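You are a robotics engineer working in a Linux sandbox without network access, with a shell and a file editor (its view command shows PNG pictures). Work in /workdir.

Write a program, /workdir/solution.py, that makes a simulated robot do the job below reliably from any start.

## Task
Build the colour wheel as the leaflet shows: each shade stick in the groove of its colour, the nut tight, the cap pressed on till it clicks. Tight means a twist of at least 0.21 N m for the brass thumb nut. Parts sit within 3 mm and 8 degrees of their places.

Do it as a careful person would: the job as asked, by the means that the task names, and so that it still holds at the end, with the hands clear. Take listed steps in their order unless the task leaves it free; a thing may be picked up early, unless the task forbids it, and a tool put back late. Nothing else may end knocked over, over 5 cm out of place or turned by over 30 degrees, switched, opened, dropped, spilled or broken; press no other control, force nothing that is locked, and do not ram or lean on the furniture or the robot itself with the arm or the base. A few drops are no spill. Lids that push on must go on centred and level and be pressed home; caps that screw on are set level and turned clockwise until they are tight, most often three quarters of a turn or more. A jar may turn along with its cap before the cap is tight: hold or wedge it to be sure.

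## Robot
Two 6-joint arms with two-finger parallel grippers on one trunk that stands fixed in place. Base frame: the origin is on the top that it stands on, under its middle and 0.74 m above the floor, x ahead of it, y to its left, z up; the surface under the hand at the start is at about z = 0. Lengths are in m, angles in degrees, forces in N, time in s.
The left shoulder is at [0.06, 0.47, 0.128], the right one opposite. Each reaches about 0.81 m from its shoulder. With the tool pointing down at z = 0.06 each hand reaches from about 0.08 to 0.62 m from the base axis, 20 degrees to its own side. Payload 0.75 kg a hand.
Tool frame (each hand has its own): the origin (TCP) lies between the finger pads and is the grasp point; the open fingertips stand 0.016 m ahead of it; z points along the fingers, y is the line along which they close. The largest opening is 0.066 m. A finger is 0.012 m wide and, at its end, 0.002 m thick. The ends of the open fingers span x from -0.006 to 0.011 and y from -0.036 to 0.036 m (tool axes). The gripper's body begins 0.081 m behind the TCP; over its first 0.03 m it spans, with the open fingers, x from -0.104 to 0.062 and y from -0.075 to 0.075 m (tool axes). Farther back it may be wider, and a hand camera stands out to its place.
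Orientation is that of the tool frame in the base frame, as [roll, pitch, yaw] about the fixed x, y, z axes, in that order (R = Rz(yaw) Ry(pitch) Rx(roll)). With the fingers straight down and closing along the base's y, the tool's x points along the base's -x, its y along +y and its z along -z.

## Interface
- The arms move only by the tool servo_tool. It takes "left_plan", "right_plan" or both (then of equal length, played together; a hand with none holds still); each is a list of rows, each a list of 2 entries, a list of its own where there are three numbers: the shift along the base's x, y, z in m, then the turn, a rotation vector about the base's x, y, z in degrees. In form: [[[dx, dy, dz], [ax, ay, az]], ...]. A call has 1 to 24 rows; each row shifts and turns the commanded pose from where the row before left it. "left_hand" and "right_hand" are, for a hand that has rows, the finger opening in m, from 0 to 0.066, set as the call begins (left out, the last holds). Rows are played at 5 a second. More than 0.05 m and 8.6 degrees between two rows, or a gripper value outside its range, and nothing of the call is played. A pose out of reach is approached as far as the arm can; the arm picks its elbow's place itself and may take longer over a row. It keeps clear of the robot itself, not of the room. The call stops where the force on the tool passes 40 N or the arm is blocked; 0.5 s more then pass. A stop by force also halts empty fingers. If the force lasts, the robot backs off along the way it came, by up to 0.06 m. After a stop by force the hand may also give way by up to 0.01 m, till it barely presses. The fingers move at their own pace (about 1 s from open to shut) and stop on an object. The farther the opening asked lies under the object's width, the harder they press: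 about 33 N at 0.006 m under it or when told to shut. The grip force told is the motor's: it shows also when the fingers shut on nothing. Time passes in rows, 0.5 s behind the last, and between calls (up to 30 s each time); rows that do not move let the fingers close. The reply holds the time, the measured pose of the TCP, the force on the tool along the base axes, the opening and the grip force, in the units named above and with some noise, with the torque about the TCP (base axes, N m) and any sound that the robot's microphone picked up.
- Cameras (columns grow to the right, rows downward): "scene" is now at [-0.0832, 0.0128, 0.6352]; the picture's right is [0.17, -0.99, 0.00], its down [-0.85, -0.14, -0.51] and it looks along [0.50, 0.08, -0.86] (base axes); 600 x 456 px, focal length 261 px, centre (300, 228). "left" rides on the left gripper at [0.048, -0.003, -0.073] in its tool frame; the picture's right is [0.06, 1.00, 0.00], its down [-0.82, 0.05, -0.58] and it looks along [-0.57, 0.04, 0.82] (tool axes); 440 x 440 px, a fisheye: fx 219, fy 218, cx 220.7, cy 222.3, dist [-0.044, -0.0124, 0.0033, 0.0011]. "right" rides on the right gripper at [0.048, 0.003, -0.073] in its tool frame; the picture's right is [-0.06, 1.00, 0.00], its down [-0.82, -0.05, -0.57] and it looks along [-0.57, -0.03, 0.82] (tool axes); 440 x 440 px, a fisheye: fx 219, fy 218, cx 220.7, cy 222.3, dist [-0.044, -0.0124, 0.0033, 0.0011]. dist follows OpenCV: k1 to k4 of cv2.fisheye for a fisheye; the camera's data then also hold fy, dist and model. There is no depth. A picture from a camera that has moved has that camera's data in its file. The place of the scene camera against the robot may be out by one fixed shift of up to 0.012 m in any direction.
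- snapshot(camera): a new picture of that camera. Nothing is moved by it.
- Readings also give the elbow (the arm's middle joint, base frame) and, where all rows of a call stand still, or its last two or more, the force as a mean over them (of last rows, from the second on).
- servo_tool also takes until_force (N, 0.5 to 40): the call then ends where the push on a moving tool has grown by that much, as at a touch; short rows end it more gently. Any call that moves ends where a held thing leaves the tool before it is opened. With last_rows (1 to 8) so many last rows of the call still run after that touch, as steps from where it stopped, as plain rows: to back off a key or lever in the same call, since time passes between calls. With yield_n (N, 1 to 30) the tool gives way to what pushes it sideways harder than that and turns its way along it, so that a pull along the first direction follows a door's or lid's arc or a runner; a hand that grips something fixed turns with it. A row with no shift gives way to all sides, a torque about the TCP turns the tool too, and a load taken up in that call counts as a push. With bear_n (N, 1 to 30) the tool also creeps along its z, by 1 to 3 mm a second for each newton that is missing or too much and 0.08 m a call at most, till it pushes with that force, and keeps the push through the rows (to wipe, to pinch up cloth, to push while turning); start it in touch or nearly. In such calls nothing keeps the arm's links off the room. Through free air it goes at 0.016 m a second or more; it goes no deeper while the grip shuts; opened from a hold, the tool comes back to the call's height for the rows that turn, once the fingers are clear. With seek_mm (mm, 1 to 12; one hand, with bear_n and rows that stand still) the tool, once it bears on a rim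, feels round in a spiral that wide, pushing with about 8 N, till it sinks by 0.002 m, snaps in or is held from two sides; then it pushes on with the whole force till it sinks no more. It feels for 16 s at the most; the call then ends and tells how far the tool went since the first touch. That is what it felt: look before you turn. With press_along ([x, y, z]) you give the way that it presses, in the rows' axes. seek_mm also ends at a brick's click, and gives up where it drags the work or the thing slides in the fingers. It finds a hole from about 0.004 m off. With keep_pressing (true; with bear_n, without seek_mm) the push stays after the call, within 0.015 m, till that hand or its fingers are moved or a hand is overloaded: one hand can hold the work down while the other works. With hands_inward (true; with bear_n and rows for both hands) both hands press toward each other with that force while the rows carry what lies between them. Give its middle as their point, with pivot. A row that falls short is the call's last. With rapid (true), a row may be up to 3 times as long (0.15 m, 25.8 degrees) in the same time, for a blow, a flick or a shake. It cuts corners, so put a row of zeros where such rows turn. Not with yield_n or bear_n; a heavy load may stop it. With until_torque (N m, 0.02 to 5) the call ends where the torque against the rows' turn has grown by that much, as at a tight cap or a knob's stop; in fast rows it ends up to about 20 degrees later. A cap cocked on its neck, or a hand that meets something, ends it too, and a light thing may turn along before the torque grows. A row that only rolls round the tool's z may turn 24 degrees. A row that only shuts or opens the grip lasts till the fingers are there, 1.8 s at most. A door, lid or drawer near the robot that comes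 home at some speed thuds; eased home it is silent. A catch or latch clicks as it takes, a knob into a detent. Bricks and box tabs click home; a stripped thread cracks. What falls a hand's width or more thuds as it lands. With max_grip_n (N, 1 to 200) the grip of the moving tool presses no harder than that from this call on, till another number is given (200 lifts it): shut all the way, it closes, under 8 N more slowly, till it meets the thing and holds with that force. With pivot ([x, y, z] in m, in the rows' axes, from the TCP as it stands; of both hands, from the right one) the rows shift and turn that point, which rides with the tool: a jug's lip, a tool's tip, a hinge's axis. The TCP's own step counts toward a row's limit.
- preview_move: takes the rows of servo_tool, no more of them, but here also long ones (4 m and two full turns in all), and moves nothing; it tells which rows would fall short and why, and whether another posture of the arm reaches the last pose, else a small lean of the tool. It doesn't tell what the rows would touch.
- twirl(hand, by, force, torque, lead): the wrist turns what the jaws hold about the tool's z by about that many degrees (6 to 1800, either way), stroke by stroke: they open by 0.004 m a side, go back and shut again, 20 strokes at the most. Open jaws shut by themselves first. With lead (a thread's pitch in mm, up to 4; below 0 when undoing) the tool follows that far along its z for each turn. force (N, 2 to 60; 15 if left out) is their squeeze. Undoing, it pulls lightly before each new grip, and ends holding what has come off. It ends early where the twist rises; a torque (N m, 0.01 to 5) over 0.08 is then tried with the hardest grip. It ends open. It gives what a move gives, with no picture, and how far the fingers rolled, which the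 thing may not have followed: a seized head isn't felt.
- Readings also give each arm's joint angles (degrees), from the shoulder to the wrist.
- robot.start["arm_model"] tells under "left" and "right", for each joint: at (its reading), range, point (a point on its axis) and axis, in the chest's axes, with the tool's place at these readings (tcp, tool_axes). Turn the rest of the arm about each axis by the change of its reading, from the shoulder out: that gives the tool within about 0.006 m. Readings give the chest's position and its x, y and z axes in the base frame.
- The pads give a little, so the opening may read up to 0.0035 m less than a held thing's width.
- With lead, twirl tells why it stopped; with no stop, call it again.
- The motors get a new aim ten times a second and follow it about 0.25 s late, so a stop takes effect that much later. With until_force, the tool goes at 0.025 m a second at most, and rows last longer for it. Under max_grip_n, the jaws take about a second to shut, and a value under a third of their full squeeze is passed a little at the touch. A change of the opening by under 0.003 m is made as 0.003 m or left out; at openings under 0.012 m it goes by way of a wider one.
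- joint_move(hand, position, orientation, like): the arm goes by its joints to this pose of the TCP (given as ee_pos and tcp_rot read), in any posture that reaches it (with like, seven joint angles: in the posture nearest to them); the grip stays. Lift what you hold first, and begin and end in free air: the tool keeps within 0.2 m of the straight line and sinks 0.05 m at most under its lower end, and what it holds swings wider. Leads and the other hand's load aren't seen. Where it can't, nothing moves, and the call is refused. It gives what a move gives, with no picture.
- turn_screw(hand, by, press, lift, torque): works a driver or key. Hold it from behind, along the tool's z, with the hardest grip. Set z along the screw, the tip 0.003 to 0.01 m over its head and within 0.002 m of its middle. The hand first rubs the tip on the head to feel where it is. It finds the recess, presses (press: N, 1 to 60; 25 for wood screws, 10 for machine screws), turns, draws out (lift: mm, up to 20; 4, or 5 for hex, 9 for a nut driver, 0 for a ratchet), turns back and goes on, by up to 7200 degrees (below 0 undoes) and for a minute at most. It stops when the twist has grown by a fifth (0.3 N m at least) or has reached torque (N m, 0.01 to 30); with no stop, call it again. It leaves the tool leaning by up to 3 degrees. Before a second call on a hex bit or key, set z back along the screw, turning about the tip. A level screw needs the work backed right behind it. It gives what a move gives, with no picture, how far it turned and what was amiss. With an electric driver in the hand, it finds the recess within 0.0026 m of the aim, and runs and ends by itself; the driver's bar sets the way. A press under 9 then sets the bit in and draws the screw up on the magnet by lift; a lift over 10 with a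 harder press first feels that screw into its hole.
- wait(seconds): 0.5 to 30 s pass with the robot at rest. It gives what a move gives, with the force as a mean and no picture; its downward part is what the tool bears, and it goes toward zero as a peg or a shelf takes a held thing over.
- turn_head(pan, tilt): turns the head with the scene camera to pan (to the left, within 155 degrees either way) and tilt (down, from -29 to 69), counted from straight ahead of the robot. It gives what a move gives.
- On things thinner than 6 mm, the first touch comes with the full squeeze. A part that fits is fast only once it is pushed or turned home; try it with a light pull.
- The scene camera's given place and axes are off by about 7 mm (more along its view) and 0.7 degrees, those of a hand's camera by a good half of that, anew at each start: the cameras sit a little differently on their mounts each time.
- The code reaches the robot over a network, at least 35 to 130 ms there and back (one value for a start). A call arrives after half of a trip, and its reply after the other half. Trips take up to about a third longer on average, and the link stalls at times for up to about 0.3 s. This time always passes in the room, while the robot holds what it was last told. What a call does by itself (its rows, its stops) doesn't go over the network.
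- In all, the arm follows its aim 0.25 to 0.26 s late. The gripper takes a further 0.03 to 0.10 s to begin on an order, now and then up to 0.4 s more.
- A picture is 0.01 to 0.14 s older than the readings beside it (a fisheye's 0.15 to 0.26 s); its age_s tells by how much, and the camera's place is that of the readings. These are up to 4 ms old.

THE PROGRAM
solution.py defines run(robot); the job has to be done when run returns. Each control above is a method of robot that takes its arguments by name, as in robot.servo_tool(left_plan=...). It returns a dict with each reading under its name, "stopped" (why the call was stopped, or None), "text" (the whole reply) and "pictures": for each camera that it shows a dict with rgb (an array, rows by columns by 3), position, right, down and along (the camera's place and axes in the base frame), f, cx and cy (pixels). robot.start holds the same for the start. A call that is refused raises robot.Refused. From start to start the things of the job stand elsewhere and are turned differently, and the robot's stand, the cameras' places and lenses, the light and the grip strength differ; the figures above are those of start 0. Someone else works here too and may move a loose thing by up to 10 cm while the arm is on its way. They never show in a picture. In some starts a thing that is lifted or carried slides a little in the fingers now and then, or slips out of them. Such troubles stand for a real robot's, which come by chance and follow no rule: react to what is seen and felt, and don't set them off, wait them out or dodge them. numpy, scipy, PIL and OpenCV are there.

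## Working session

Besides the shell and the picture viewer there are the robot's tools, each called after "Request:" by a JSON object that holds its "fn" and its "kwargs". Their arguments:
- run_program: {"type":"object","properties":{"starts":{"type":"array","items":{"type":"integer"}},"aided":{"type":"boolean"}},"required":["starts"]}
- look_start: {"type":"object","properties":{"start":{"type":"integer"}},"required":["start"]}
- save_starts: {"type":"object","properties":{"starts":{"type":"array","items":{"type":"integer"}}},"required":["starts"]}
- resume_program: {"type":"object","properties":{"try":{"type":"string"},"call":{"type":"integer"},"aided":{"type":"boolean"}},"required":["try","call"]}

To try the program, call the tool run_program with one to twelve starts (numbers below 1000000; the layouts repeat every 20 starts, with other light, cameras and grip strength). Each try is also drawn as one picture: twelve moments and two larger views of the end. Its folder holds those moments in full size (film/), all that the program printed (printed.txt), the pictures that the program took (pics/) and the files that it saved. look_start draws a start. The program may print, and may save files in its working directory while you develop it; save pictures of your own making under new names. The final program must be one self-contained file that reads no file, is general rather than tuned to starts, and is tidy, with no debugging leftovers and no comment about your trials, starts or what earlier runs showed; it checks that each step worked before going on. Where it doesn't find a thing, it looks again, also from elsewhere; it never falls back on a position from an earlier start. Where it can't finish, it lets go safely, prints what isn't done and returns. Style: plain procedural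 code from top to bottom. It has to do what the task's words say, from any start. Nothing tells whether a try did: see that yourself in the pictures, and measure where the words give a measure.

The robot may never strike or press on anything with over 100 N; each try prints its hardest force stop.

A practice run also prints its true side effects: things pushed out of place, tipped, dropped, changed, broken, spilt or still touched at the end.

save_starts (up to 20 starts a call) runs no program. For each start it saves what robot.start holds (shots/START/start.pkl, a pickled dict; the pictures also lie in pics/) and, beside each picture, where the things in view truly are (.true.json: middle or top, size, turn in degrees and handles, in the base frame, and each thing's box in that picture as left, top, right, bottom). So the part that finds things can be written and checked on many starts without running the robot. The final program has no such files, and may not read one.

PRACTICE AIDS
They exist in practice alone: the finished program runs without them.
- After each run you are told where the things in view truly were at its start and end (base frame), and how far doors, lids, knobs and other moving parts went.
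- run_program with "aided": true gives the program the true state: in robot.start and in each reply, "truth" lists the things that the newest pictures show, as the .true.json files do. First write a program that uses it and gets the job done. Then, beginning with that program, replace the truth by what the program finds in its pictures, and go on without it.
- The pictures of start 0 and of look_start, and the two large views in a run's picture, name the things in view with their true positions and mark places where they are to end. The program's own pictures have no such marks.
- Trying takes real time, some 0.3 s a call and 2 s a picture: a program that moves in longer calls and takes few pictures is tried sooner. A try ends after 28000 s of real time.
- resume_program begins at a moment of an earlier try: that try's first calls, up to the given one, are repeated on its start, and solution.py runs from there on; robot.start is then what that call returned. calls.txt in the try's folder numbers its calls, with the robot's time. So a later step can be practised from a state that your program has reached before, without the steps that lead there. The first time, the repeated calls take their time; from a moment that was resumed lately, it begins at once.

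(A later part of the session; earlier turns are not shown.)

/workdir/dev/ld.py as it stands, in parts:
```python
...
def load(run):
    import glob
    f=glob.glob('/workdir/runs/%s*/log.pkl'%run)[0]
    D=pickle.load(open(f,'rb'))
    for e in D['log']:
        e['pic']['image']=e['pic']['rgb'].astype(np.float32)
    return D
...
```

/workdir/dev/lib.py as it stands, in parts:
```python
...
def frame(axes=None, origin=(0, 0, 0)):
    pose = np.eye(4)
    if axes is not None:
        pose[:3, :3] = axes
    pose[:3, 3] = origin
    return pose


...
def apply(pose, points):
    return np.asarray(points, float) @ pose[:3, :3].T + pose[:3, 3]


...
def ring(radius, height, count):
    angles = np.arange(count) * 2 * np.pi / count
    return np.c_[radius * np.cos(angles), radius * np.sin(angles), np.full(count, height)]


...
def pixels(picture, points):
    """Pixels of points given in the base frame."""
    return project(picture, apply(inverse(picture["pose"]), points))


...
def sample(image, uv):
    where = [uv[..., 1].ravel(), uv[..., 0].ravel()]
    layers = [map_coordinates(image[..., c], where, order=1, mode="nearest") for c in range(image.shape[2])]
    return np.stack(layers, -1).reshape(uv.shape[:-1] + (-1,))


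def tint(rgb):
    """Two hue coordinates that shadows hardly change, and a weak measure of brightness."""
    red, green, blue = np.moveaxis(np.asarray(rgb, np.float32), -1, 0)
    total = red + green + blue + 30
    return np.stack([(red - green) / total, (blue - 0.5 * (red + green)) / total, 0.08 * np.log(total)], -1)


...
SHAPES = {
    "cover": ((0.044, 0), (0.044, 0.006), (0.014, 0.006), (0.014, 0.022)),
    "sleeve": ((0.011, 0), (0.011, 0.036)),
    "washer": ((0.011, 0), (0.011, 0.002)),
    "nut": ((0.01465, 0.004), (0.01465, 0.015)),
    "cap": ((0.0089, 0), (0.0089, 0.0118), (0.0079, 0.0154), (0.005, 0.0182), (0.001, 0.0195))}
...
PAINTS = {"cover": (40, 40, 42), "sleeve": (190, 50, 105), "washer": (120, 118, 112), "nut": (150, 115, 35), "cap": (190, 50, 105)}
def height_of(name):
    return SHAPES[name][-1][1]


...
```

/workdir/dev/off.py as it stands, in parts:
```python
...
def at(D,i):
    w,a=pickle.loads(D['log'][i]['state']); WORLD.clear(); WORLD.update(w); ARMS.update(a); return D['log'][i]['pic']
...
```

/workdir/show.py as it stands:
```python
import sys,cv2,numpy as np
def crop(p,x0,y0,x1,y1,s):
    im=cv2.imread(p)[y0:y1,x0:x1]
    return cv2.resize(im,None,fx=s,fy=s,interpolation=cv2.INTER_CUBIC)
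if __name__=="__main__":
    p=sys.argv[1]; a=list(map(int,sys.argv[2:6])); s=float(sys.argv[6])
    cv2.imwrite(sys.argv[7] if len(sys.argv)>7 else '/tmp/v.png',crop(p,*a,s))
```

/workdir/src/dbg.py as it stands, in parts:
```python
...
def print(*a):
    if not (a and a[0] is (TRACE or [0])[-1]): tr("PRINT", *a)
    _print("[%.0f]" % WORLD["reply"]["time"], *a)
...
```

```bash
cd /workdir; cat src/m_nut.py src/n_main.py src/dbg.py; cat dev/off.py dev/ld.py dev/show.py dev/p1.py; cat src/x7.py
```

```text
# ---------------------------------------------------------------- the nut and the cap

TIGHT = 0.21
WRIST_FRICTION = 0.05
STROKE = 300 * DEG


def clicked():
    return any("snap" in sound or "click" in sound for sound in WORLD["heard"])


def bear_down(hand, force):
    """Aims ever further below what the tool touches until it pushes down with this force or something clicks."""
    relax(hand)
    start, WORLD["heard"] = ARMS[hand]["aim"], []
    for depth in np.arange(0.008, force / 500 + 0.005, 0.004):
        play(hand, [shifted(start, -UP * depth)], rest=2)
        if reading(hand, "force")[2] > force or clicked():
            break


def over_post(height):
    """The hand that stands most nearly upright with its TCP this high over the wheel, and its tool's axes."""
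    top = apply(WORLD["wheel"], UP * height)
    hand = min(HANDS, key=lambda hand: np.linalg.norm(top - ARMS[hand]["shoulder"]))
    for lean in np.arange(0, 25, 0.5) * DEG:
        axes = tool_axes(bearing(top - ARMS[hand]["shoulder"]), lean)
        q = posture(hand, frame(axes, top))
        if q is not None and q[2] > 28 * DEG:
            return hand, axes
    raise Trouble("the post is out of reach")


def twist_home(hand):
    """Turns the seated nut on in small steps; returns the twist that it took, less the wrist's own friction."""
    twists = [0, 0]
    bear_down(hand, 18)
    while len(twists) < 7 and min(twists[-2:]) < 1.3 * TIGHT:
        play(hand, [ARMS[hand]["aim"] @ frame(turn_z(3 * DEG))], rest=3)
        twists.append(-reading(hand, "wrist_torque") @ hand_pose(hand)[:3, 2] - WRIST_FRICTION)
    return np.mean(sorted(twists)[-2:])


def tighten_nut():
    """Screws the nut down stroke by stroke, bearing on it so that the stand cannot turn along."""
    hand, axes = over_post(POST_HEIGHT + 0.012)
    arm, axes, twists = ARMS[hand], axes @ turn_z(-STROKE / 2), []

    def grip(wheel, rise):
        return frame(axes, apply(wheel @ seat("nut"), UP * (rise + 0.0105)) - 0.0105 * axes[:, 2])

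    above = grip(WORLD["wheel"], LOOSE["nut"])
    travel(hand, raised(hand, above, above[2, 3] + 0.02), OPENINGS["nut"])
    for _ in range(16):
        picture = look(hand)
        aside, rise = misplacement(picture, "nut")[:2]
        if aside > 0.003:
            raise Trouble("the nut is not on the post")
        if twists and rise < 0.0025 and max(twists) > TIGHT * (1.15 if len(twists) < 3 else 1):
            move(hand, raised(hand, above, above[2, 3] + 0.02), 0.01)
            print("The nut took a twist of %.2f N m." % max(twists))
            return
        goal = grip(look_at_wheel(picture), rise)
        step(hand, goal)
        if np.linalg.norm(gap(goal, hand_pose(hand))[:2]) > 0.0015:
            settle(hand, goal, 0.001)
        relax(hand)
        set_fingers(hand, 0.0, max_grip_n=200)
        bear_down(hand, 15)
        start = arm["q"][5]
        if play(hand, [arm["aim"] @ frame(turn_z(STROKE * k / 3)) for k in (1, 2, 3)], until_torque=0.15)["stopped"]:
            twists.append(twist_home(hand))
        relax(hand)
        set_fingers(hand, OPENINGS["nut"])
        play(hand, [arm["aim"] @ frame(turn_z((arm["q"][5] - start) * k / 3)) for k in (1, 2, 3)], rest=2)
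    raise Trouble("the nut does not get tight")


def press_cap(hand=None):
    """Presses the cap home with the hand that holds it, or else from above with shut fingers."""
    if hand:
        set_fingers(hand, 0.0, max_grip_n=200)
        bear_down(hand, 30)
        relax(hand)
        leave(hand)
    if hand is None or not clicked():
        top = seat("cap")[2, 3] + LOOSE["cap"] + height_of("cap")
        hand, axes = over_post(top + 0.03)
        travel(hand, frame(axes, apply(WORLD["wheel"], UP * (top + 0.012)) - axes @ TIP), OPENINGS["cap"])
        goal = frame(axes, apply(look_at_wheel(look(hand)), UP * (top + 0.002)) - axes @ TIP)
        set_fingers(hand, 0.0)
        settle(hand, goal)
        bear_down(hand, 32)
        relax(hand)
        move(hand, shifted(goal, UP * 0.01), 0.01)
        set_fingers(hand, OPENINGS["cap"])
        if not (clicked() and in_place(look(hand), "cap")):
            raise Trouble("the cap does not click")


# ---------------------------------------------------------------- the job

def free_hand(hand):
    """Rids a hand of its load without letting it fall, and lifts it clear."""
    arm = ARMS[hand]
    relax(hand)
    if arm["load"] and reading(hand, "gripper_width") < 0.006:
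        arm.update(load=None, held=np.eye(4))
    if arm["load"]:
        foot = (inverse(WORLD["wheel"]) @ hand_pose(hand) @ arm["held"])[:3, 3]
        if arm["load"] in SHAPES and np.hypot(*foot[:2]) < 0.004 and foot[2] < POST_HEIGHT - 0.003:
            let_go(hand)
        else:
            set_down(hand)
    elif reading(hand, "grip_force") > 3:
        set_fingers(hand, min(reading(hand, "gripper_width") + 0.016, 0.066))
        move(hand, raised(hand, hand_pose(hand), hand_pose(hand)[2, 3] + 0.025), 0.01)


def view_place(name):
    """A close picture of a part's place on the wheel, once the head has seen where the wheel stands."""
    rough, score = spot_wheel(look_over())
    if score > 0.5 and np.linalg.norm(gap(rough, WORLD["wheel"]) * np.repeat([1, 0.08], 3)) > 0.015:
        WORLD["wheel"] = rough
    centre = WORLD["wheel"][:3, 3]
    if name in COLOURS:
        return look_down(apply(WORLD["wheel"] @ seat(name), NAIL), (0.05, 0.08, 0.12))
    aside = unit((ARMS[nearer_hand(name)]["shoulder"] - centre) * [1, 1, 0])
    return look_down(centre + 0.07 * aside, (0.11, 0.14))


def build(name, doubted=False):
    """Brings a part to its place and makes it fast there; after any trouble it looks again and starts anew."""
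    for attempt in range(8):
        try:
            hand = None
            if attempt or doubted:
                for each in HANDS:
                    free_hand(each)
            if not ((attempt or doubted) and in_place(view_place(name), name)):
                if attempt or name in SHAPES or name not in WORLD["places"]:
                    locate(name)
                hand, hold = pick(name)
                (seat_stick if name in COLOURS else put_on_post)(hand, hold)
            WORLD["places"].pop(name, None)
            if name == "nut":
                WORLD["built"].append(name)
                tighten_nut()
            if name == "cap":
                press_cap(hand)
            WORLD["places"].pop(name, None)
            WORLD["built"] += [name] * (name not in WORLD["built"])
            return
        except Trouble as trouble:
            WORLD["built"] = [other for other in WORLD["built"] if other != name]
            print("Trouble with the %s: %s." % (title(name), trouble))
    raise Trouble("the %s could not be put in its place" % title(name))


def check_sticks():
    """Makes sure that all sticks still lie in their grooves before they are covered."""
    picture = look_down(WORLD["wheel"][:3, 3], (0.13, 0.16))
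    for colour in COLOURS:
        if picture is None or not in_place(picture, colour):
            WORLD["built"].remove(colour)
            build(colour, True)


def run(robot):
    set_up(robot)
    try:
        get_ready()
        for colour in COLOURS:
            build(colour)
        check_sticks()
        for name in SHAPES:
            build(name)
    except Trouble as trouble:
        print("Stopped: %s. Not done: %s." % (trouble, ", ".join(title(name) for name in PARTS if name not in WORLD["built"])))
    for hand in HANDS:
        try:
            free_hand(hand)
            park(hand)
        except Trouble as trouble:
            print("The %s hand is not clear: %s." % (hand, trouble))

# ---------------------------------------------------------------- debugging
import pickle, time, traceback
np.set_printoptions(precision=2, suppress=True, linewidth=220)
LOG = []; TRACE = []
def mm(T): return (T[:3, 3] * 1e3).round(1)
def eul(T): return Rotation.from_matrix(T[:3, :3]).as_euler("xyz", True).round(1)
def ps(T): return "None" if T is None else "%s %s" % (mm(T), eul(T))
def tr(*a): TRACE.append("[%.0f] " % WORLD["reply"]["time"] + " ".join(map(str, a)))
def say(*a): tr(*a); print(TRACE[-1])
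def er(h, goal):
    e = gap(goal, hand_pose(h)); return "err %s %s F %s" % ((e[:3] * 1e3).round(1), (e[3:] / DEG).round(1), reading(h, "force"))
def extra(r):
    return [l for l in r["text"].split("\n") if not l.startswith(("left_", "right_", "chest", "head pan", "time:", "stops so far", "left joints allow", "right joints allow"))]
def snap(): return pickle.dumps(({k: v for k, v in WORLD.items() if k not in ("robot", "reply")}, ARMS))
def restore(robot, blob):
    w, a = pickle.loads(blob); WORLD.clear(); WORLD.update(heard=[], shift=w.get("scene shift")); WORLD.update(w, robot=robot, reply=robot.start); ARMS.update(a)
def wrap_fn(name, after):
    f = globals()[name]
    def g(*a, **k):
        r = f(*a, **k); after(r, *a, **k); return r
    globals()[name] = g
CALLS = [0]
def _looked(p, camera):
    CALLS[0] += 1
    if 0: tr("   camgap", (gap(camera_pose(p) @ inverse(ARMS[camera]["told_mount"]), forward(camera, p["q"])[0]) * np.repeat([1e3, 1 / DEG], 3)).round(1))
    LOG.append(dict(pic={k: v for k, v in p.items() if k != "image"}, camera=camera, time=WORLD["reply"]["time"], state=snap(), call=CALLS[0])); tr("look", len(LOG) - 1, camera, "call", CALLS[0])
def _noted(r, _):
    CALLS[0] += 1
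    if extra(r) or r["stopped"]: tr("   !", r["stopped"], extra(r))
wrap_fn("look", _looked); wrap_fn("note", _noted)
STEPS = []; _step = step
def step(h, g):
    q0 = ARMS[h]["q"].copy(); goal = line(h, q0, g)[-1]; r = _step(h, g); tr("   step", er(h, g))
    STEPS.append((h, q0, goal, solve(h, ARMS[h]["aim"], goal), ARMS[h]["q"].copy())); return r
wrap_fn("travel", lambda r, h, g, *a: tr("  travel", h, ps(g), er(h, g)))
wrap_fn("set_fingers", lambda r, h, o, **k: tr("   fingers", o, r, reading(h, "grip_force")))
wrap_fn("see_stick", lambda r, p, c, T, reach: tr("   see", c, None if r is None else ps(inverse(T) @ r), "at", ps(r)))
wrap_fn("measure_wheel", lambda r, p, *a: tr("   wheel", ps(inverse(WORLD["wheel"]) @ p["pose"] @ r[0]), r[2]))
wrap_fn("look_at_load", lambda r, h, *a: tr("   held", ps(ARMS[h]["held"]), "in seat", ps(inverse(WORLD["wheel"] @ seat(ARMS[h]["load"])) @ hand_pose(h) @ ARMS[h]["held"])))
wrap_fn("plan", lambda r, c, *a: tr("PLAN", c, round(r[0], 1), round(r[1], 1), r[2], ps(r[3])))
_see = see
def see(p, n, T, reach, loose=False):
    r = _see(p, n, T, reach, loose)
    if n in SHAPES: tr("   see", n, None if r is None else ps(inverse(T) @ r), "at", ps(r), "share %.2f" % SHARE[0])
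    return r
SHARE = [0]
wrap_fn("see_round", lambda r, *a: SHARE.__setitem__(0, r[1]))
wrap_fn("see_round_anyhow", lambda r, p, n, T: tr("   anyhow", n, ps(r[0]), round(r[1], 2), shows_paint(p, r[0], n)))
wrap_fn("calibrate", lambda r: tr("   calib cost %.1f" % r.cost, ps(WORLD["wheel"])))
_route = route
def route(*a):
    try: return _route(*a)
    except Trouble:
        pickle.dump((snap(), a), open("route.pkl", "wb")); raise
def save():
    pickle.dump(dict(log=LOG, state=snap(), steps=STEPS), open("log.pkl", "wb")); open("trace.txt", "w").write("\n".join(TRACE) + "\n")
def truths(*words):
    r = WORLD["robot"].snapshot(camera="scene"); CALLS[0] += 1
    for t in r.get("truth") or []:
        if any(w in t["name"] for w in words): say("   T", t["name"], t.get("centre"), t.get("foot_top_z"), "yaw", t.get("yaw"), "tilt", t.get("tilt"))
def mark(tag):
    pickle.dump(snap(), open("mark_%s.pkl" % tag, "wb")); say("MARK", tag, "call", CALLS[0])
def resume(robot, run, tag, call):
    import glob
    restore(robot, pickle.load(open(glob.glob("/workdir/runs/%s/mark_%s.pkl" % (run, tag))[0], "rb"))); CALLS[0] = call
    note(robot.wait(seconds=0.5))
def nut_view(hand, z):
    p = look(hand); wheel = look_at_wheel(p); T, sh = see_round(p, "nut", wheel @ frame(None, UP * z), 14, 0.006, 0.005)
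    say("  nut", mm(inverse(wheel) @ T), round(sh, 2), "wheel", ps(wheel)); return wheel, (inverse(wheel) @ T)[2, 3]

wrap_fn("misplacement", lambda r, p, n: tr("   misplaced", n, r * [1e3, 1e3, 1 / DEG, 1 / DEG]))
wrap_fn("bear_down", lambda r, h, f: tr("   bear", f, reading(h, "force"), "depth %.0f" % (1e3 * (forward(h, ARMS[h]["q"] + lag(h, ARMS[h]["q"], 0))[0] - ARMS[h]["aim"])[2, 3])))
wrap_fn("twist_home", lambda r, h: tr("   twist %.3f" % r))
wrap_fn("build", lambda r, n, *a: (tr("BUILT", n, "call", CALLS[0]), pickle.dump(snap(), open("mark_%s.pkl" % n, "wb"))))
wrap_fn("get_ready", lambda r: (tr("READY call", CALLS[0], ps(WORLD["wheel"]), len(WORLD["places"])), pickle.dump(snap(), open("mark_ready.pkl", "wb"))))
wrap_fn("inspect", lambda r, n, g: tr("  INSPECT", n, ps(g), r))
_print = print
def print(*a):
    if not (a and a[0] is (TRACE or [0])[-1]): tr("PRINT", *a)
    _print("[%.0f]" % WORLD["reply"]["time"], *a)
_run = run
def run(robot):
    try: _run(robot)
    except Exception: traceback.print_exc()
    tr("END"); save()
import sys; sys.path.insert(0,'/workdir')
from dev.ld import *
from dev.lib import *
import json, time
class R: pass
def truth(s):
    tr=json.load(open(f'/workdir/shots/{s}/pics/000_scene.true.json')); return tr['things'] if isinstance(tr,dict) else tr
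def begin(s, places=True):
    r=R(); r.start=pickle.load(open(f'/workdir/shots/{s}/start.pkl','rb')); set_up(r); P={}
    for t in truth(s):
        w=t['name'].split()
        if w[-1]=='stick': P[w[0]]=frame(turn_z(t['yaw']*DEG),np.r_[t['centre'][:2],0.02])@frame(None,[-0.033,0,0]); yaw=t['yaw'] if w[0]=='red' else locals().get('yaw')
        elif w[-1] in SHAPES: P[w[-1]]=frame(None,np.r_[t['centre'][:2],t['foot_top_z'][0]])
        elif w[-1]=='stand': WORLD['wheel']=frame(turn_z((t['yaw']+90)*DEG),np.r_[t['centre'][:2],0.0475])
    WORLD['mat']=frame(turn_z((yaw-90)*DEG),np.r_[np.mean([P[c][:2,3] for c in COLOURS],0),0])
    if places: WORLD['places']=P
    p=dict(r.start['pictures']['scene']); p['pose']=camera_pose(p); p['image']=p['rgb'].astype(np.float32)
    return p,P
def at(D,i):
    w,a=pickle.loads(D['log'][i]['state']); WORLD.clear(); WORLD.update(w); ARMS.update(a); return D['log'][i]['pic']
def draw(im,p,pts,s=1,col=(0,0,255)):
    for u,v in pixels(p,pts): cv2.circle(im,(int(round(((u+.5)*s-.5)*16)),int(round(((v+.5)*s-.5)*16))),10,col,-1,cv2.LINE_AA,4)
import pickle, sys, cv2, numpy as np
sys.path.insert(0,'/workdir')
from dev.plot import grid, plot
np.set_printoptions(precision=2, suppress=True, linewidth=220)
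def load(run):
    import glob
    f=glob.glob('/workdir/runs/%s*/log.pkl'%run)[0]
    D=pickle.load(open(f,'rb'))
    for e in D['log']:
        e['pic']['image']=e['pic']['rgb'].astype(np.float32)
    return D
def bgr(im,s=1,txt=None):
    im=np.clip(im,0,255).astype(np.uint8)[...,::-1]
    im=np.ascontiguousarray(cv2.resize(im,None,fx=s,fy=s,interpolation=cv2.INTER_CUBIC) if s!=1 else im)
    if txt is not None: cv2.putText(im,str(txt),(3,14),0,0.5,(0,255,255),1,cv2.LINE_AA)
    return im
import sys
from off import *
D=load(sys.argv[1]); s=float(sys.argv[2]); box=list(map(int,sys.argv[3].split(','))); idx=list(map(int,sys.argv[4:]))
ims=[]
for i in idx:
    p=D['log'][i]['pic']; ims.append(bgr(p['image'][box[1]:box[3],box[0]:box[2]],s,'%d %.0f'%(i,D['log'][i]['time'])))
n=max(1,min(len(ims),1400//ims[0].shape[1])); ims+=[ims[0]*0]*(-len(ims)%n)
cv2.imwrite('/tmp/o.png',np.vstack([np.hstack(ims[k:k+n]) for k in range(0,len(ims),n)]))
from off import *
def scene(s):
    p,P=begin(s)
    for n in ('cap','nut'):
        if n not in P: P[n]=spot_round(p,n)[0][1]
    if s in (6,14):
        t=[t for t in truth(s) if 'sleeve' in t['name']][0]; P['sleeve']=frame(rotation([0,t['tilt']*DEG,0]),t['centre'])@frame(None,[0,0,-0.018])
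    if s==6: P['cap']=frame(turn_z(1.0)@rotation([0,np.pi/2,0]),P['cap'][:3,3]+UP*0.00865)@frame(None,[0,0,-0.01])
if __name__=='__main__':
  for s in map(int,sys.argv[2:]):
    scene(s); out=[]; t=time.time()
    for c in PARTS:
      if c in SHAPES or sys.argv[1]=='all':
        cost,pc,h,g=plan(c,WORLD['places'][c]); txt=c
        for first,giver,way in takings(c,WORLD['places'][c],obstacles(c))[:1]:
            if cost>first+3.5:
                rc,spot=plan_relay(giver,c,way)
                if cost>first+3.5+rc: txt+=' (%.0f) R[%.2f %.2f]%.0f'%(cost,*spot[:2,3],rc); cost,pc,h,g=plan(c,spot)
        del WORLD['places'][c]
        if h is None: out.append(txt+' NONE')
        else:
            hold=placing(h,c,g,obstacles(c))[1]
            goal=WORLD['wheel']@hold@g; ARMS[h].update(q=posture(h,PARK[h]),load=c,held=inverse(g))
            try: route(h,shifted(goal,UP*0.02),0.012)
            except Trouble as e: txt+=' NOROUTE'
            ARMS[h]['load']=None
            if cost>3 or len(txt)>len(c) or c in SHAPES: out.append('%s %s %.0f/%.0f L%.0f'%(txt,h[0],cost,pc,np.arcsin(-g[2,0])/DEG))
      WORLD['places'].pop(c,0); WORLD['built'].append(c)
    print(s,round(time.time()-t),' | '.join(out),flush=True)
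def run(robot):
    try:
        resume(robot, "027_start0", "snug", 743)
        hand = "left"; arm = ARMS[hand]
        say("twist", twist_home(hand)); play(hand, [neutral(hand)], rest=1); set_fingers(hand, 0.044)
        move(hand, shifted(hand_pose(hand), UP * 0.02)); say(look_at_post(hand, "nut", 0.062)[1]); WORLD["built"].append("nut")
        locate("cap"); say(ps(WORLD["places"]["cap"]))
        hand, hold = pick("cap"); arm = ARMS[hand]
        hold = shifted(hold, UP * 0.003)
        wheel = put_on_post(hand, hold); WORLD["tmp"] = (hand, hold, wheel)
        mark("over"); set_fingers(hand, 0.0, max_grip_n=200); start = neutral(hand)
        for dz in np.arange(0.004, 0.04, 0.004):
            r = play(hand, [shifted(start, -UP * dz)], rest=2); look_at_load(hand)
            say("%.3f" % dz, reading(hand, "force"), ps(inverse(wheel) @ hand_pose(hand) @ arm["held"]), mm(arm["held"]), extra(r))
            if extra(r): break
        play(hand, [neutral(hand)], rest=1)
        let_go(hand); say(look_at_post(hand, "cap", 0.078)[1]); mark("rest")
    except Exception:
        traceback.print_exc()
    save()
```

```bash
cd /workdir; for s in 41 46 50 53; do echo == $s; cat runs/031_start$s/printed.txt | head -30; grep -n "BUILT\|READY" runs/031_start$s/trace.txt | tr '\n' ';'; echo; done; grep -n -A60 "BUILT white" runs/031_start41/trace.txt | cut -c1-200
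```

```text
== 41
[548] Trouble with the red stick: the wheel is not where it was.
[561] Trouble with the red stick: the wheel is not where it was.
[574] Trouble with the red stick: the wheel is not where it was.
[587] Trouble with the red stick: the wheel is not where it was.
[600] Trouble with the red stick: the wheel is not where it was.
[612] Trouble with the red stick: the wheel is not where it was.
[625] Trouble with the red stick: the wheel is not where it was.
[637] Trouble with the red stick: the wheel is not where it was.
[637] Stopped: the red stick could not be put in its place. Not done: red stick, cover, sleeve, washer, nut, cap.
115:[80] READY call 51 [364.6  -2.6  47.9] [0.  0.  0.5] 17;152:[110] BUILT red call 82;186:[136] BUILT orange call 106;243:[195] BUILT yellow call 152;276:[216] BUILT green call 175;314:[257] BUILT teal call 209;350:[295] BUILT blue call 238;384:[331] BUILT purple call 264;422:[374] BUILT pink call 299;455:[408] BUILT brown call 325;491:[439] BUILT black call 353;551:[503] BUILT grey call 405;586:[529] BUILT white call 432;
== 46
[638] Trouble with the sleeve: the right hand finds no clear way.
[656] Trouble with the sleeve: the right hand finds no clear way.
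[673] Trouble with the sleeve: the right hand finds no clear way.
[690] Trouble with the sleeve: the right hand finds no clear way.
[707] Trouble with the sleeve: the right hand finds no clear way.
[724] Trouble with the sleeve: the right hand finds no clear way.
[741] Trouble with the sleeve: the right hand finds no clear way.
[758] Trouble with the sleeve: the right hand finds no clear way.
[758] Stopped: the sleeve could not be put in its place. Not done: sleeve, washer, nut, cap.
116:[81] READY call 51 [269.5 -52.6  48.7] [-0.2 -0.  -0.3] 17;154:[106] BUILT red call 77;192:[137] BUILT orange call 105;255:[201] BUILT yellow call 153;288:[223] BUILT green call 176;329:[267] BUILT teal call 210;363:[304] BUILT blue call 236;397:[340] BUILT purple call 262;432:[376] BUILT pink call 289;475:[422] BUILT brown call 327;509:[450] BUILT black call 351;547:[488] BUILT grey call 384;581:[517] BUILT white call 408;601:[535] BUILT yellow call 417;612:[545] BUILT green call 423;623:[554] BUILT teal call 429;634:[564] BUILT blue call 435;645:[574] BUILT purple call 441;708:[628] BUILT cover call 486;
== 50
[794] Trouble with the nut: no hand can bring the nut to its place.
[813] Trouble with the nut: no hand can bring the nut to its place.
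[831] Trouble with the nut: no hand can bring the nut to its place.
[847] Trouble with the nut: no hand can bring the nut to its place.
[879] Trouble with the nut: no hand can bring the nut to its place.
[897] Trouble with the nut: no hand can bring the nut to its place.
[912] Trouble with the nut: no hand can bring the nut to its place.
[946] Trouble with the nut: no hand can bring the nut to its place.
[946] Stopped: the nut could not be put in its place. Not done: nut, cap.
116:[83] READY call 51 [266.1 -25.4  47.6] [  -0.1    0.  -112. ] 17;149:[114] BUILT red call 76;183:[152] BUILT orange call 102;223:[202] BUILT yellow call 140;259:[244] BUILT green call 171;293:[281] BUILT teal call 196;331:[328] BUILT blue call 231;365:[360] BUILT purple call 257;401:[393] BUILT pink call 285;438:[429] BUILT brown call 317;472:[459] BUILT black call 341;508:[492] BUILT grey call 369;578:[554] BUILT white call 416;591:[570] BUILT red call 424;602:[580] BUILT orange call 430;613:[590] BUILT yellow call 436;645:[601] BUILT grey call 442;656:[611] BUILT white call 448;707:[672] BUILT cover call 497;764:[735] BUILT sleeve call 542;806:[775] BUILT washer call 575;
== 53
[512] Trouble with the red stick: the wheel is not where it was.
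[524] Trouble with the red stick: the wheel is not where it was.
[536] Trouble with the red stick: the wheel is not where it was.
[548] Trouble with the red stick: the wheel is not where it was.
[560] Trouble with the red stick: the wheel is not where it was.
[572] Trouble with the red stick: the wheel is not where it was.
[584] Trouble with the red stick: the wheel is not where it was.
[596] Trouble with the red stick: the wheel is not where it was.
[596] Stopped: the red stick could not be put in its place. Not done: red stick, cover, sleeve, washer, nut, cap.
115:[82] READY call 51 [273.6   0.6  47.5] [-0. -0. -1.] 17;152:[114] BUILT red call 82;186:[140] BUILT orange call 106;220:[174] BUILT yellow call 131;254:[203] BUILT green call 156;292:[244] BUILT teal call 190;326:[281] BUILT blue call 216;360:[318] BUILT purple call 242;394:[354] BUILT pink call 269;429:[393] BUILT brown call 300;463:[423] BUILT black call 325;503:[465] BUILT grey call 362;537:[496] BUILT white call 387;
586:[529] BUILT white call 432
587-[532]   travel left [240. 340. 230.] [180.   0. 180.] err [0.6 0.4 1.8] [0.2 0.3 0. ] F [ 6.  -6.8  2.8]
588-[537]   travel right [411.3  54.9 177.9] [ 180.    35.  -123.1] err [ 0.5 -1.4  0.3] [ 0.1 -0.2  0.3] F [-10.  -13.7  -3.6]
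589-[537] look 116 right call 435
590-[537]    wheel [-0.2  0.5  0.2] [-0.1 -0.   0. ] 46
591-[537]    see red None at None
592-[537]    misplaced red [inf inf inf inf]
593-[542]   travel right [ 240. -340.  230.] [180.   0. 180.] err [ 1.8  0.5 -0.1] [-0.1 -0.1 -0.1] F [5.4 4.7 3.2]
594-[542] look 117 scene call 439
595-[548]   travel right [513.2  49.3  99.3] [-180.    35.  -130.4] err [-0.6  2.1  1.6] [ 0.3 -0.3 -0.1] F [-15.3 -17.3  -2.7]
596-[548] look 118 right call 441
597-[548]    wheel [-0. -0. -0.] [ 0.  0. -0.] 0
598-[548]    wheel [-0. -0. -0.] [ 0.  0. -0.] 0
599-[548]    wheel [-4.1 -0.9 -2.3] [-4.6 -1.4 -0.9] 10
600-[548] PRINT Trouble with the red stick: the wheel is not where it was.
601-[555]   travel right [ 240. -340.  230.] [180.   0. 180.] err [-0.8 -0.5  0.1] [0.  0.1 0.1] F [5.9 5.  2.8]
602-[555] look 119 scene call 445
603-[561]   travel right [513.2  49.3  99.3] [-180.    35.  -130.4] err [1.2 3.1 3.2] [ 0.4 -0.5 -0.1] F [-15.4 -16.7  -3.6]
604-[561] look 120 right call 447
605-[561]    wheel [-0. -0. -0.] [ 0.  0. -0.] 0
606-[561]    wheel [-0. -0. -0.] [ 0.  0. -0.] 0
607-[561]    wheel [-0.5  3.3 -0.4] [-1.5  0.1 -1.5] 14
608-[561] PRINT Trouble with the red stick: the wheel is not where it was.
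609-[568]   travel right [ 240. -340.  230.] [180.   0. 180.] err [ 1.2 -2.2 -0.7] [ 0.1  0.1 -0.1] F [6.9 3.6 3. ]
610-[568] look 121 scene call 451
611-[574]   travel right [513.2  49.3  99.3] [-180.    35.  -130.4] err [0.9 0.9 3.7] [ 0.2 -0.4 -0. ] F [-15.2 -17.4  -3. ]
612-[574] look 122 right call 453
613-[574]    wheel [-0. -0. -0.] [0. 0. 0.] 0
614-[574]    wheel [-0. -0. -0.] [0. 0. 0.] 0
615-[574]    wheel [ -0.8   7.  -14.7] [-4.5 -4.6 -2.2] 3
616-[574] PRINT Trouble with the red stick: the wheel is not where it was.
617-[581]   travel right [ 240. -340.  230.] [180.   0. 180.] err [ 0.7 -2.6 -1.5] [-0.1  0.3 -0.2] F [7.4 4.9 2.8]
618-[581] look 123 scene call 457
619-[587]   travel right [513.2  49.3  99.3] [-180.    35.  -130.4] err [-0.9  2.1  2.8] [ 0.  -0.3 -0. ] F [-15.7 -15.6  -3.3]
620-[587] look 124 right call 459
621-[587]    wheel [-0. -0. -0.] [0. 0. 0.] 0
622-[587]    wheel [-0. -0. -0.] [0. 0. 0.] 0
623-[587]    wheel [-2.3  2.2  1. ] [-2.6  0.4 -2.3] 13
624-[587] PRINT Trouble with the red stick: the wheel is not where it was.
625-[594]   travel right [ 240. -340.  230.] [180.   0. 180.] err [ 1.9  1.1 -1. ] [-0.1  0.1  0. ] F [6.1 5.6 1.7]
626-[594] look 125 scene call 463
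627-[600]   travel right [513.2  49.3  99.3] [-180.    35.  -130.4] err [-0.7  0.8  2.3] [ 0.1 -0.3  0.2] F [-14.4 -17.3  -3. ]
628-[600] look 126 right call 465
629-[600]    wheel [-0. -0. -0.] [ 0.  0. -0.] 0
630-[600]    wheel [-0. -0. -0.] [ 0.  0. -0.] 0
631-[600]    wheel [  2.6  16.9 -14.7] [-4.3 -5.4 -0.6] 7
632-[600] PRINT Trouble with the red stick: the wheel is not where it was.
633-[606]   travel right [ 240. -340.  230.] [180.   0. 180.] err [ 1.8 -0.5  1. ] [-0.2 -0.1  0. ] F [5.1 5.1 3. ]
634-[606] look 127 scene call 469
635-[612]   travel right [513.2  49.3  99.3] [-180.    35.  -130.4] err [1.6 2.8 1.8] [ 0.  -0.2  0. ] F [-14.4 -16.7  -3.1]
636-[612] look 128 right call 471
637-[612]    wheel [-0. -0. -0.] [0. 0. 0.] 0
638-[612]    wheel [-0. -0. -0.] [0. 0. 0.] 0
639-[612]    wheel [-3.2 -0.6  1.3] [-1.3  1.1 -1. ] 11
640-[612] PRINT Trouble with the red stick: the wheel is not where it was.
641-[619]   travel right [ 240. -340.  230.] [180.   0. 180.] err [ 0.5 -2.2 -0.9] [ 0.1 -0.  -0.2] F [4.5 3.8 1.1]
642-[619] look 129 scene call 475
643-[625]   travel right [513.2  49.3  99.3] [-180.    35.  -130.4] err [-1.2  2.7  0.3] [ 0.2 -0.4  0.2] F [-11.2 -12.4  -2.4]
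644-[625] look 130 right call 477
645-[625]    wheel [-0. -0. -0.] [ 0.  0. -0.] 0
646-[625]    wheel [-0. -0. -0.] [ 0.  0. -0.] 0
```

```bash
cd /workdir/dev; python show.py 031_start41 1.5 0,0,440,440 116 118; cp /tmp/o.png /tmp/o1.png; python show.py 031_start46 1.5 0,0,440,440 $(grep -A3 "BUILT white" ../runs/031_start46/trace.txt | grep -o "look [0-9]*" | cut -d' ' -f2 | head -1); grep -A32 "BUILT white" ../runs/031_start46/trace.txt | cut -c1-160
```

```text
[517] BUILT white call 408
[522]   travel left [240. 340. 230.] [180.   0. 180.] err [ 0.2 -0.4 -0.6] [-0.  -0.2 -0.1] F [ 6.2 -5.6  3.3]
[525]   travel right [301.8   5.2 178.7] [-180.    20.  -116.6] err [0.2 0.8 0.7] [-0.  -0.1  0.2] F [-3.9 -9.5 -1.9]
[525] look 113 right call 411
[525]    wheel [-0.6  0.3 -0.5] [0.  0.1 0.1] 71
[525]    see red [ 0.6  0.  -1.1] [ 0.   0.1 -0. ] at [302.4 -52.4  48.5] [-0.1  0.2 -0.2]
[525]    misplaced red [ 0.56 -1.14  0.08  0.  ]
[525]    wheel [-0.6  0.3 -0.5] [0.  0.1 0.1] 71
[525]    see orange [ 0.5  0.1 -0.9] [0.1 0.4 0.1] at [297.9 -69.1  48.8] [ -0.1   0.4 -30.1]
[525]    misplaced orange [ 0.55 -0.86  0.38  0.09]
[525]    wheel [-0.6  0.3 -0.5] [0.  0.1 0.1] 71
[525]    see yellow None at None
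[525]    misplaced yellow [inf inf inf inf]
[530]   travel right [ 240. -340.  230.] [180.   0. 180.] err [ 0.2 -0.1 -0.5] [-0.5  0.1  0.1] F [5.6 4.7 2.9]
[530] look 114 scene call 415
[535]   travel right [ 360.3 -120.   100.5] [-180.     0.  -157.4] err [0.8 0.2 0.1] [-0.1  0.1  0.1] F [-8.1 -8.7 -2.2]
[535] look 115 right call 417
[535]    wheel [ 0.8  0.5 -0.1] [0.1 0.2 0.2] 60
[535]    see yellow [-0.6  0.1 -0.3] [-0.1 -0.1  0. ] at [286.6 -80.1  49.7] [ -0.4  -0.1 -60.1]
[535]    misplaced yellow [ 0.6  -0.33  0.18  0.02]
[535] BUILT yellow call 417
[535]    wheel [-0.6  0.3 -0.5] [0.  0.1 0.1] 71
[535]    see green None at None
[535]    misplaced green [inf inf inf inf]
[540]   travel right [ 240. -340.  230.] [180.   0. 180.] err [-0.1  0.3 -0.6] [-0.   0.1 -0.1] F [6.1 6.1 3.8]
[540] look 116 scene call 421
[545]   travel right [ 274.4 -101.7  100.5] [-180.     0.   -92.9] err [ 0.6 -0.3  0.2] [-0.1 -0.1  0.2] F [-5.5 -9.5 -1. ]
[545] look 117 right call 423
[545]    wheel [-0.   0.4 -0.3] [0.1 0.  0. ] 105
[545]    see green [-0.6  0.2 -0.3] [ 0.  -0.2 -0. ] at [269.6 -84.5  49.6] [  0.   -0.3 -90.2]
[545]    misplaced green [ 0.65 -0.32  0.19  0.03]
[545] BUILT green call 423
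[545]    wheel [-0.6  0.3 -0.5] [0.  0.1 0.1] 71
```

View /tmp/o1.png

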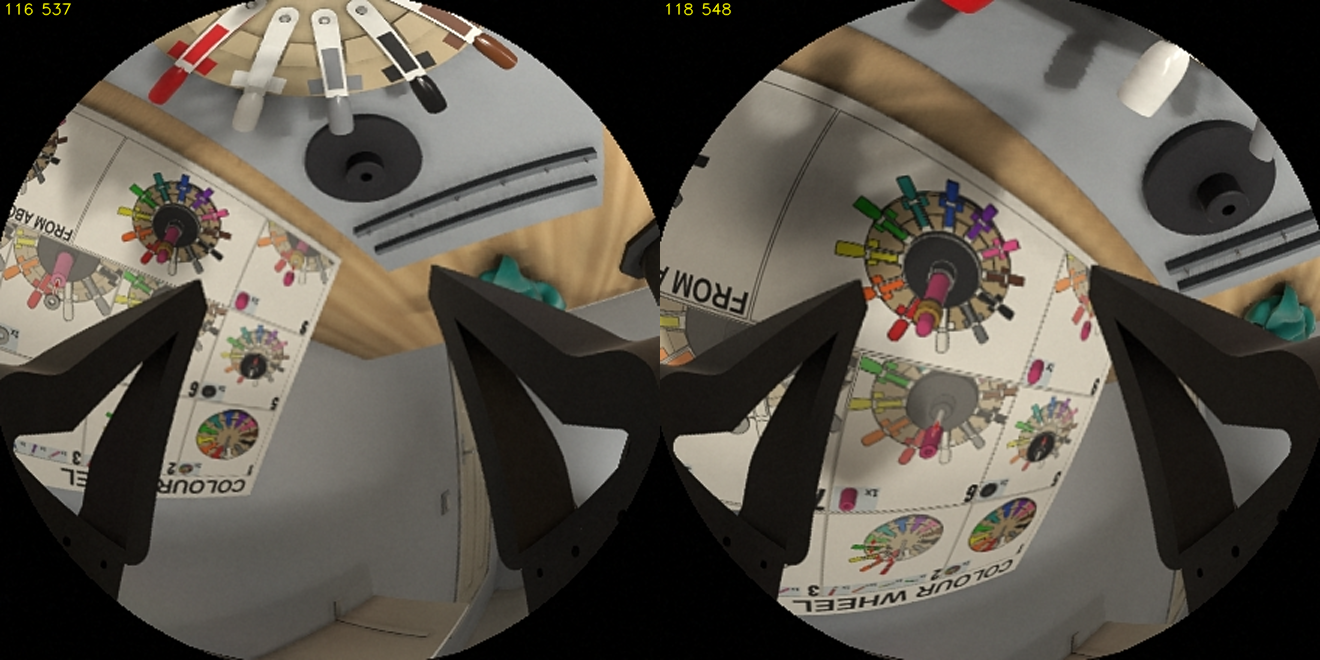

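```bash
cd /workdir; grep -A48 "BUILT washer" runs/031_start50/trace.txt | cut -c1-170; echo; grep -A30 "BUILT cover" runs/031_start46/trace.txt | cut -c1-170
```

```text
[775] BUILT washer call 575
[779]   travel right [ 106.7 -122.4   70. ] [-180.    0.  -97.] err [-0.1 -0.5 -0.6] [-0.2  0.1  0.2] F [0.4 2.4 4.9]
[779] look 154 right call 578
[779]    anyhow nut [  98.5 -169.     1.8] [0. 0. 0.] 1.0 False
[779]   INSPECT nut [  97.  -169.5    0. ] [0. 0. 0.] False
[784]   travel right [ 240. -340.  230.] [180.   0. 180.] err [ 1.2 -0.4  0.7] [ 0.2  0.  -0.1] F [-0.1  1.1 -7. ]
[784] look 155 scene call 581
[789]   travel right [ 106.7 -122.4   70. ] [-180.    0.  -97.] err [ 0.5 -0.3 -1.5] [-0.3  0.2  0.1] F [1.2 1.6 4.8]
[789] look 156 right call 584
[789]    anyhow nut [  98.3 -169.2    1.7] [0. 0. 0.] 1.0 False
[789]   INSPECT nut [  97.  -169.5    0. ] [0. 0. 0.] False
[794]   travel right [143.8  24.3  70. ] [180.   20.  -46.4] err [ 0.9 -0.2 -0.8] [ 0.   0.1 -0.4] F [0.1 2.3 4.3]
[794] look 157 right call 588
[794]    anyhow nut [199.5 -44.1  14.3] [   9.4   84.9 -159.5] 0.7 True
[794]   INSPECT nut [190. -30.   0.] [0. 0. 0.] True
[794] PLAN nut inf inf None None
[794] PRINT Trouble with the nut: no hand can bring the nut to its place.
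[804]   travel right [ 240. -340.  230.] [180.   0. 180.] err [-0.9  0.1  1.4] [-0.   0.1 -0.3] F [ 0.2  1.3 -6.7]
[804] look 158 scene call 593
[808]   travel right [260.4 -47.1 157.6] [ 180.     0.  -114.8] err [-0.8  1.2 -0.1] [0.2 0.1 0.1] F [ -6.3 -12.7  -4.2]
[808] look 159 right call 595
[808]    wheel [-0.2 -0.  -0.3] [ 0.  -0.1 -0. ] 123
[808]    see nut None at None share 0.34
[808]    misplaced nut [inf inf inf inf]
[813]   travel right [151.9 -50.1  84.3] [180.    0.   11.9] err [0.5 0.2 0.9] [ 0.1  0.1 -0. ] F [ -2.6 -12.6  -1.2]
[813] look 160 right call 597
[813]    anyhow nut [204.6 -42.7  34. ] [-3.2 85.6 93.2] 0.62 True
[813]   INSPECT nut [199.5 -44.1  14.3] [   9.4   84.9 -159.5] True
[813] PLAN nut inf inf None None
[813] PRINT Trouble with the nut: no hand can bring the nut to its place.
[823]   travel right [ 240. -340.  230.] [180.   0. 180.] err [ 0.1 -0.   0.5] [0.2 0.1 0.1] F [ 0.6  1.7 -6.7]
[823] look 161 scene call 602
[828]   travel right [260.4 -47.1 157.6] [ 180.     0.  -114.8] err [-0.9  1.6  0.7] [0.3 0.  0.1] F [ -4.1 -11.2  -3.5]
[828] look 162 right call 604
[828]    wheel [ 0.2  0.1 -0.3] [ 0.1 -0.   0. ] 121
[828]    see nut None at None share 0.30
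[828]    misplaced nut [inf inf inf inf]
[831]   travel right [175.9  -4.1 104. ] [180.    0.  -48.7] err [-1.1 -0.7  0.1] [0.  0.2 0.1] F [ -3.2 -14.9  -3.7]
[831] look 163 right call 606
[831]    anyhow nut [209.9 -42.3  43.5] [-4.2 86.7 94. ] 0.7 True
[831]   INSPECT nut [204.6 -42.7  34. ] [-3.2 85.6 93.2] True
[831] PLAN nut inf inf None None
[831] PRINT Trouble with the nut: no hand can bring the nut to its place.
[839]   travel right [ 240. -340.  230.] [180.   0. 180.] err [ 0.5 -0.6 -0.3] [ 0.1  0.1 -0. ] F [ 2.4  2.5 -3.9]
[839] look 164 scene call 610
[844]   travel right [260.4 -47.1 157.6] [ 180.     0.  -114.8] err [ 0.1 -1.2  1.7] [ 0.2  0.  -0. ] F [ -6.9 -13.3  -4.7]
[844] look 165 right call 612
[844]    wheel [-0.2 -0.  -0.2] [ 0.1 -0.  -0. ] 116
[844]    see nut None at None share 0.28

[628] BUILT cover call 486
[633]   travel left [240. 340. 230.] [180.   0. 180.] err [ 0.2 -0.6 -1.6] [ 0.1  0.2 -0.1] F [ 1.8 -0.7 -5.4]
[638]   travel right [ 388.5 -123.8   70. ] [180.   0. -49.] err [-1.3 -0.6 -1.8] [-0.2  0.3 -0.1] F [-2.8 -3.1  2.6]
[638] look 133 right call 490
[638]    anyhow sleeve [ 409.2 -164.1   10.4] [ 0.6 57.9  0. ] 0.87 True
[638]   INSPECT sleeve [ 416.5 -160.5    0. ] [0. 0. 0.] True
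[638] PLAN sleeve 9.5 0.2 right [-4.2  0.  25.1] [180.   45.  179.6]
[638] PRINT Trouble with the sleeve: the right hand finds no clear way.
[648]   travel right [ 240. -340.  230.] [180.   0. 180.] err [ 0.2 -0.2 -0.4] [-0.2  0.4 -0.1] F [5.  3.9 1.4]
[648] look 134 scene call 495
[653]   travel right [261.4 -75.3 158.7] [ 180.     0.  -116.6] err [-1.4  0.3  0. ] [-0.2 -0.   0.3] F [-3.9 -8.2 -3.9]
[653] look 135 right call 497
[653]    wheel [-0.3  0.4 -0.5] [ 0.  -0.   0.1] 122
[653]    see sleeve None at None share 0.38
[653]    misplaced sleeve [inf inf inf inf]
[656]   travel right [ 381.  -127.5   80.4] [180.    0.  -48.7] err [ 0.3 -0.4  0.2] [-0.2  0.1  0.3] F [-9.  -8.4 -2.6]
[656] look 136 right call 499
[656]    anyhow sleeve [ 409.3 -164.1   10.8] [ 0.5 58.2  0. ] 0.8 True
[656]   INSPECT sleeve [ 409.2 -164.1   10.4] [ 0.6 57.9  0. ] True
[656] PLAN sleeve 9.4 0.2 right [-4.2  0.  25.1] [180.   45.  179.7]
[656] PRINT Trouble with the sleeve: the right hand finds no clear way.
[665]   travel right [ 240. -340.  230.] [180.   0. 180.] err [ 0.7 -0.5 -1.4] [-0.3  0.3 -0.2] F [5.1 4.7 2.2]
[665] look 137 scene call 503
[670]   travel right [261.4 -75.3 158.7] [ 180.     0.  -116.6] err [-0.2  0.4  0.8] [-0.1  0.  -0. ] F [-5.8 -9.7 -3.9]
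[670] look 138 right call 505
[670]    wheel [-0.1  0.  -1.3] [-0.1 -0.1  0.2] 122
[670]    see sleeve None at None share 0.42
[670]    misplaced sleeve [inf inf inf inf]
[673]   travel right [ 381.1 -127.5   80.8] [180.    0.  -48.7] err [0.6 0.3 0.2] [-0.2  0.1  0.2] F [-9.  -8.5 -1.8]
[673] look 139 right call 507
[673]    anyhow sleeve [ 408.9 -164.1   10.6] [ 0.7 58.1  0. ] 0.79 True
```

```bash
cd /workdir/dev; python - <<'E'
from off import *
D=load('031_start50'); a=[bgr(D['log'][i]['pic']['image'],1.5,i) for i in (154,157)]
D2=load('031_start46'); a+=[bgr(D2['log'][i]['pic']['image'],1.5,i) for i in (133,)]
a+=[bgr(D['log'][155]['pic']['image'][:440,80:520],1.5,155)]
cv2.imwrite('/tmp/o.png',np.vstack([np.hstack(a[:2]),np.hstack(a[2:])]))
p=at(D,154)
pose=frame(None,[0.0985,-0.169,0.0018])
spots=ring(SHAPES['nut'][-1][0]*0.7,height_of('nut'),12)
print(sample(p['image'],pixels(p,apply(pose,spots))), tint(PAINTS['nut']))
E
```

```text
[[235.83 243.86 213.23]
 [235.12 243.11 197.83]
 [236.26 244.86 172.36]
 [237.64 245.48 170.37]
 [238.82 248.49 198.43]
 [239.01 248.76 220.4 ]
 [235.16 244.11 217.04]
 [235.58 244.98 205.5 ]
 [235.5  244.98 193.31]
 [234.73 243.09 202.53]
 [234.69 242.6  210.83]
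 [234.92 244.11 215.46]] [ 0.11 -0.3   0.46]
```

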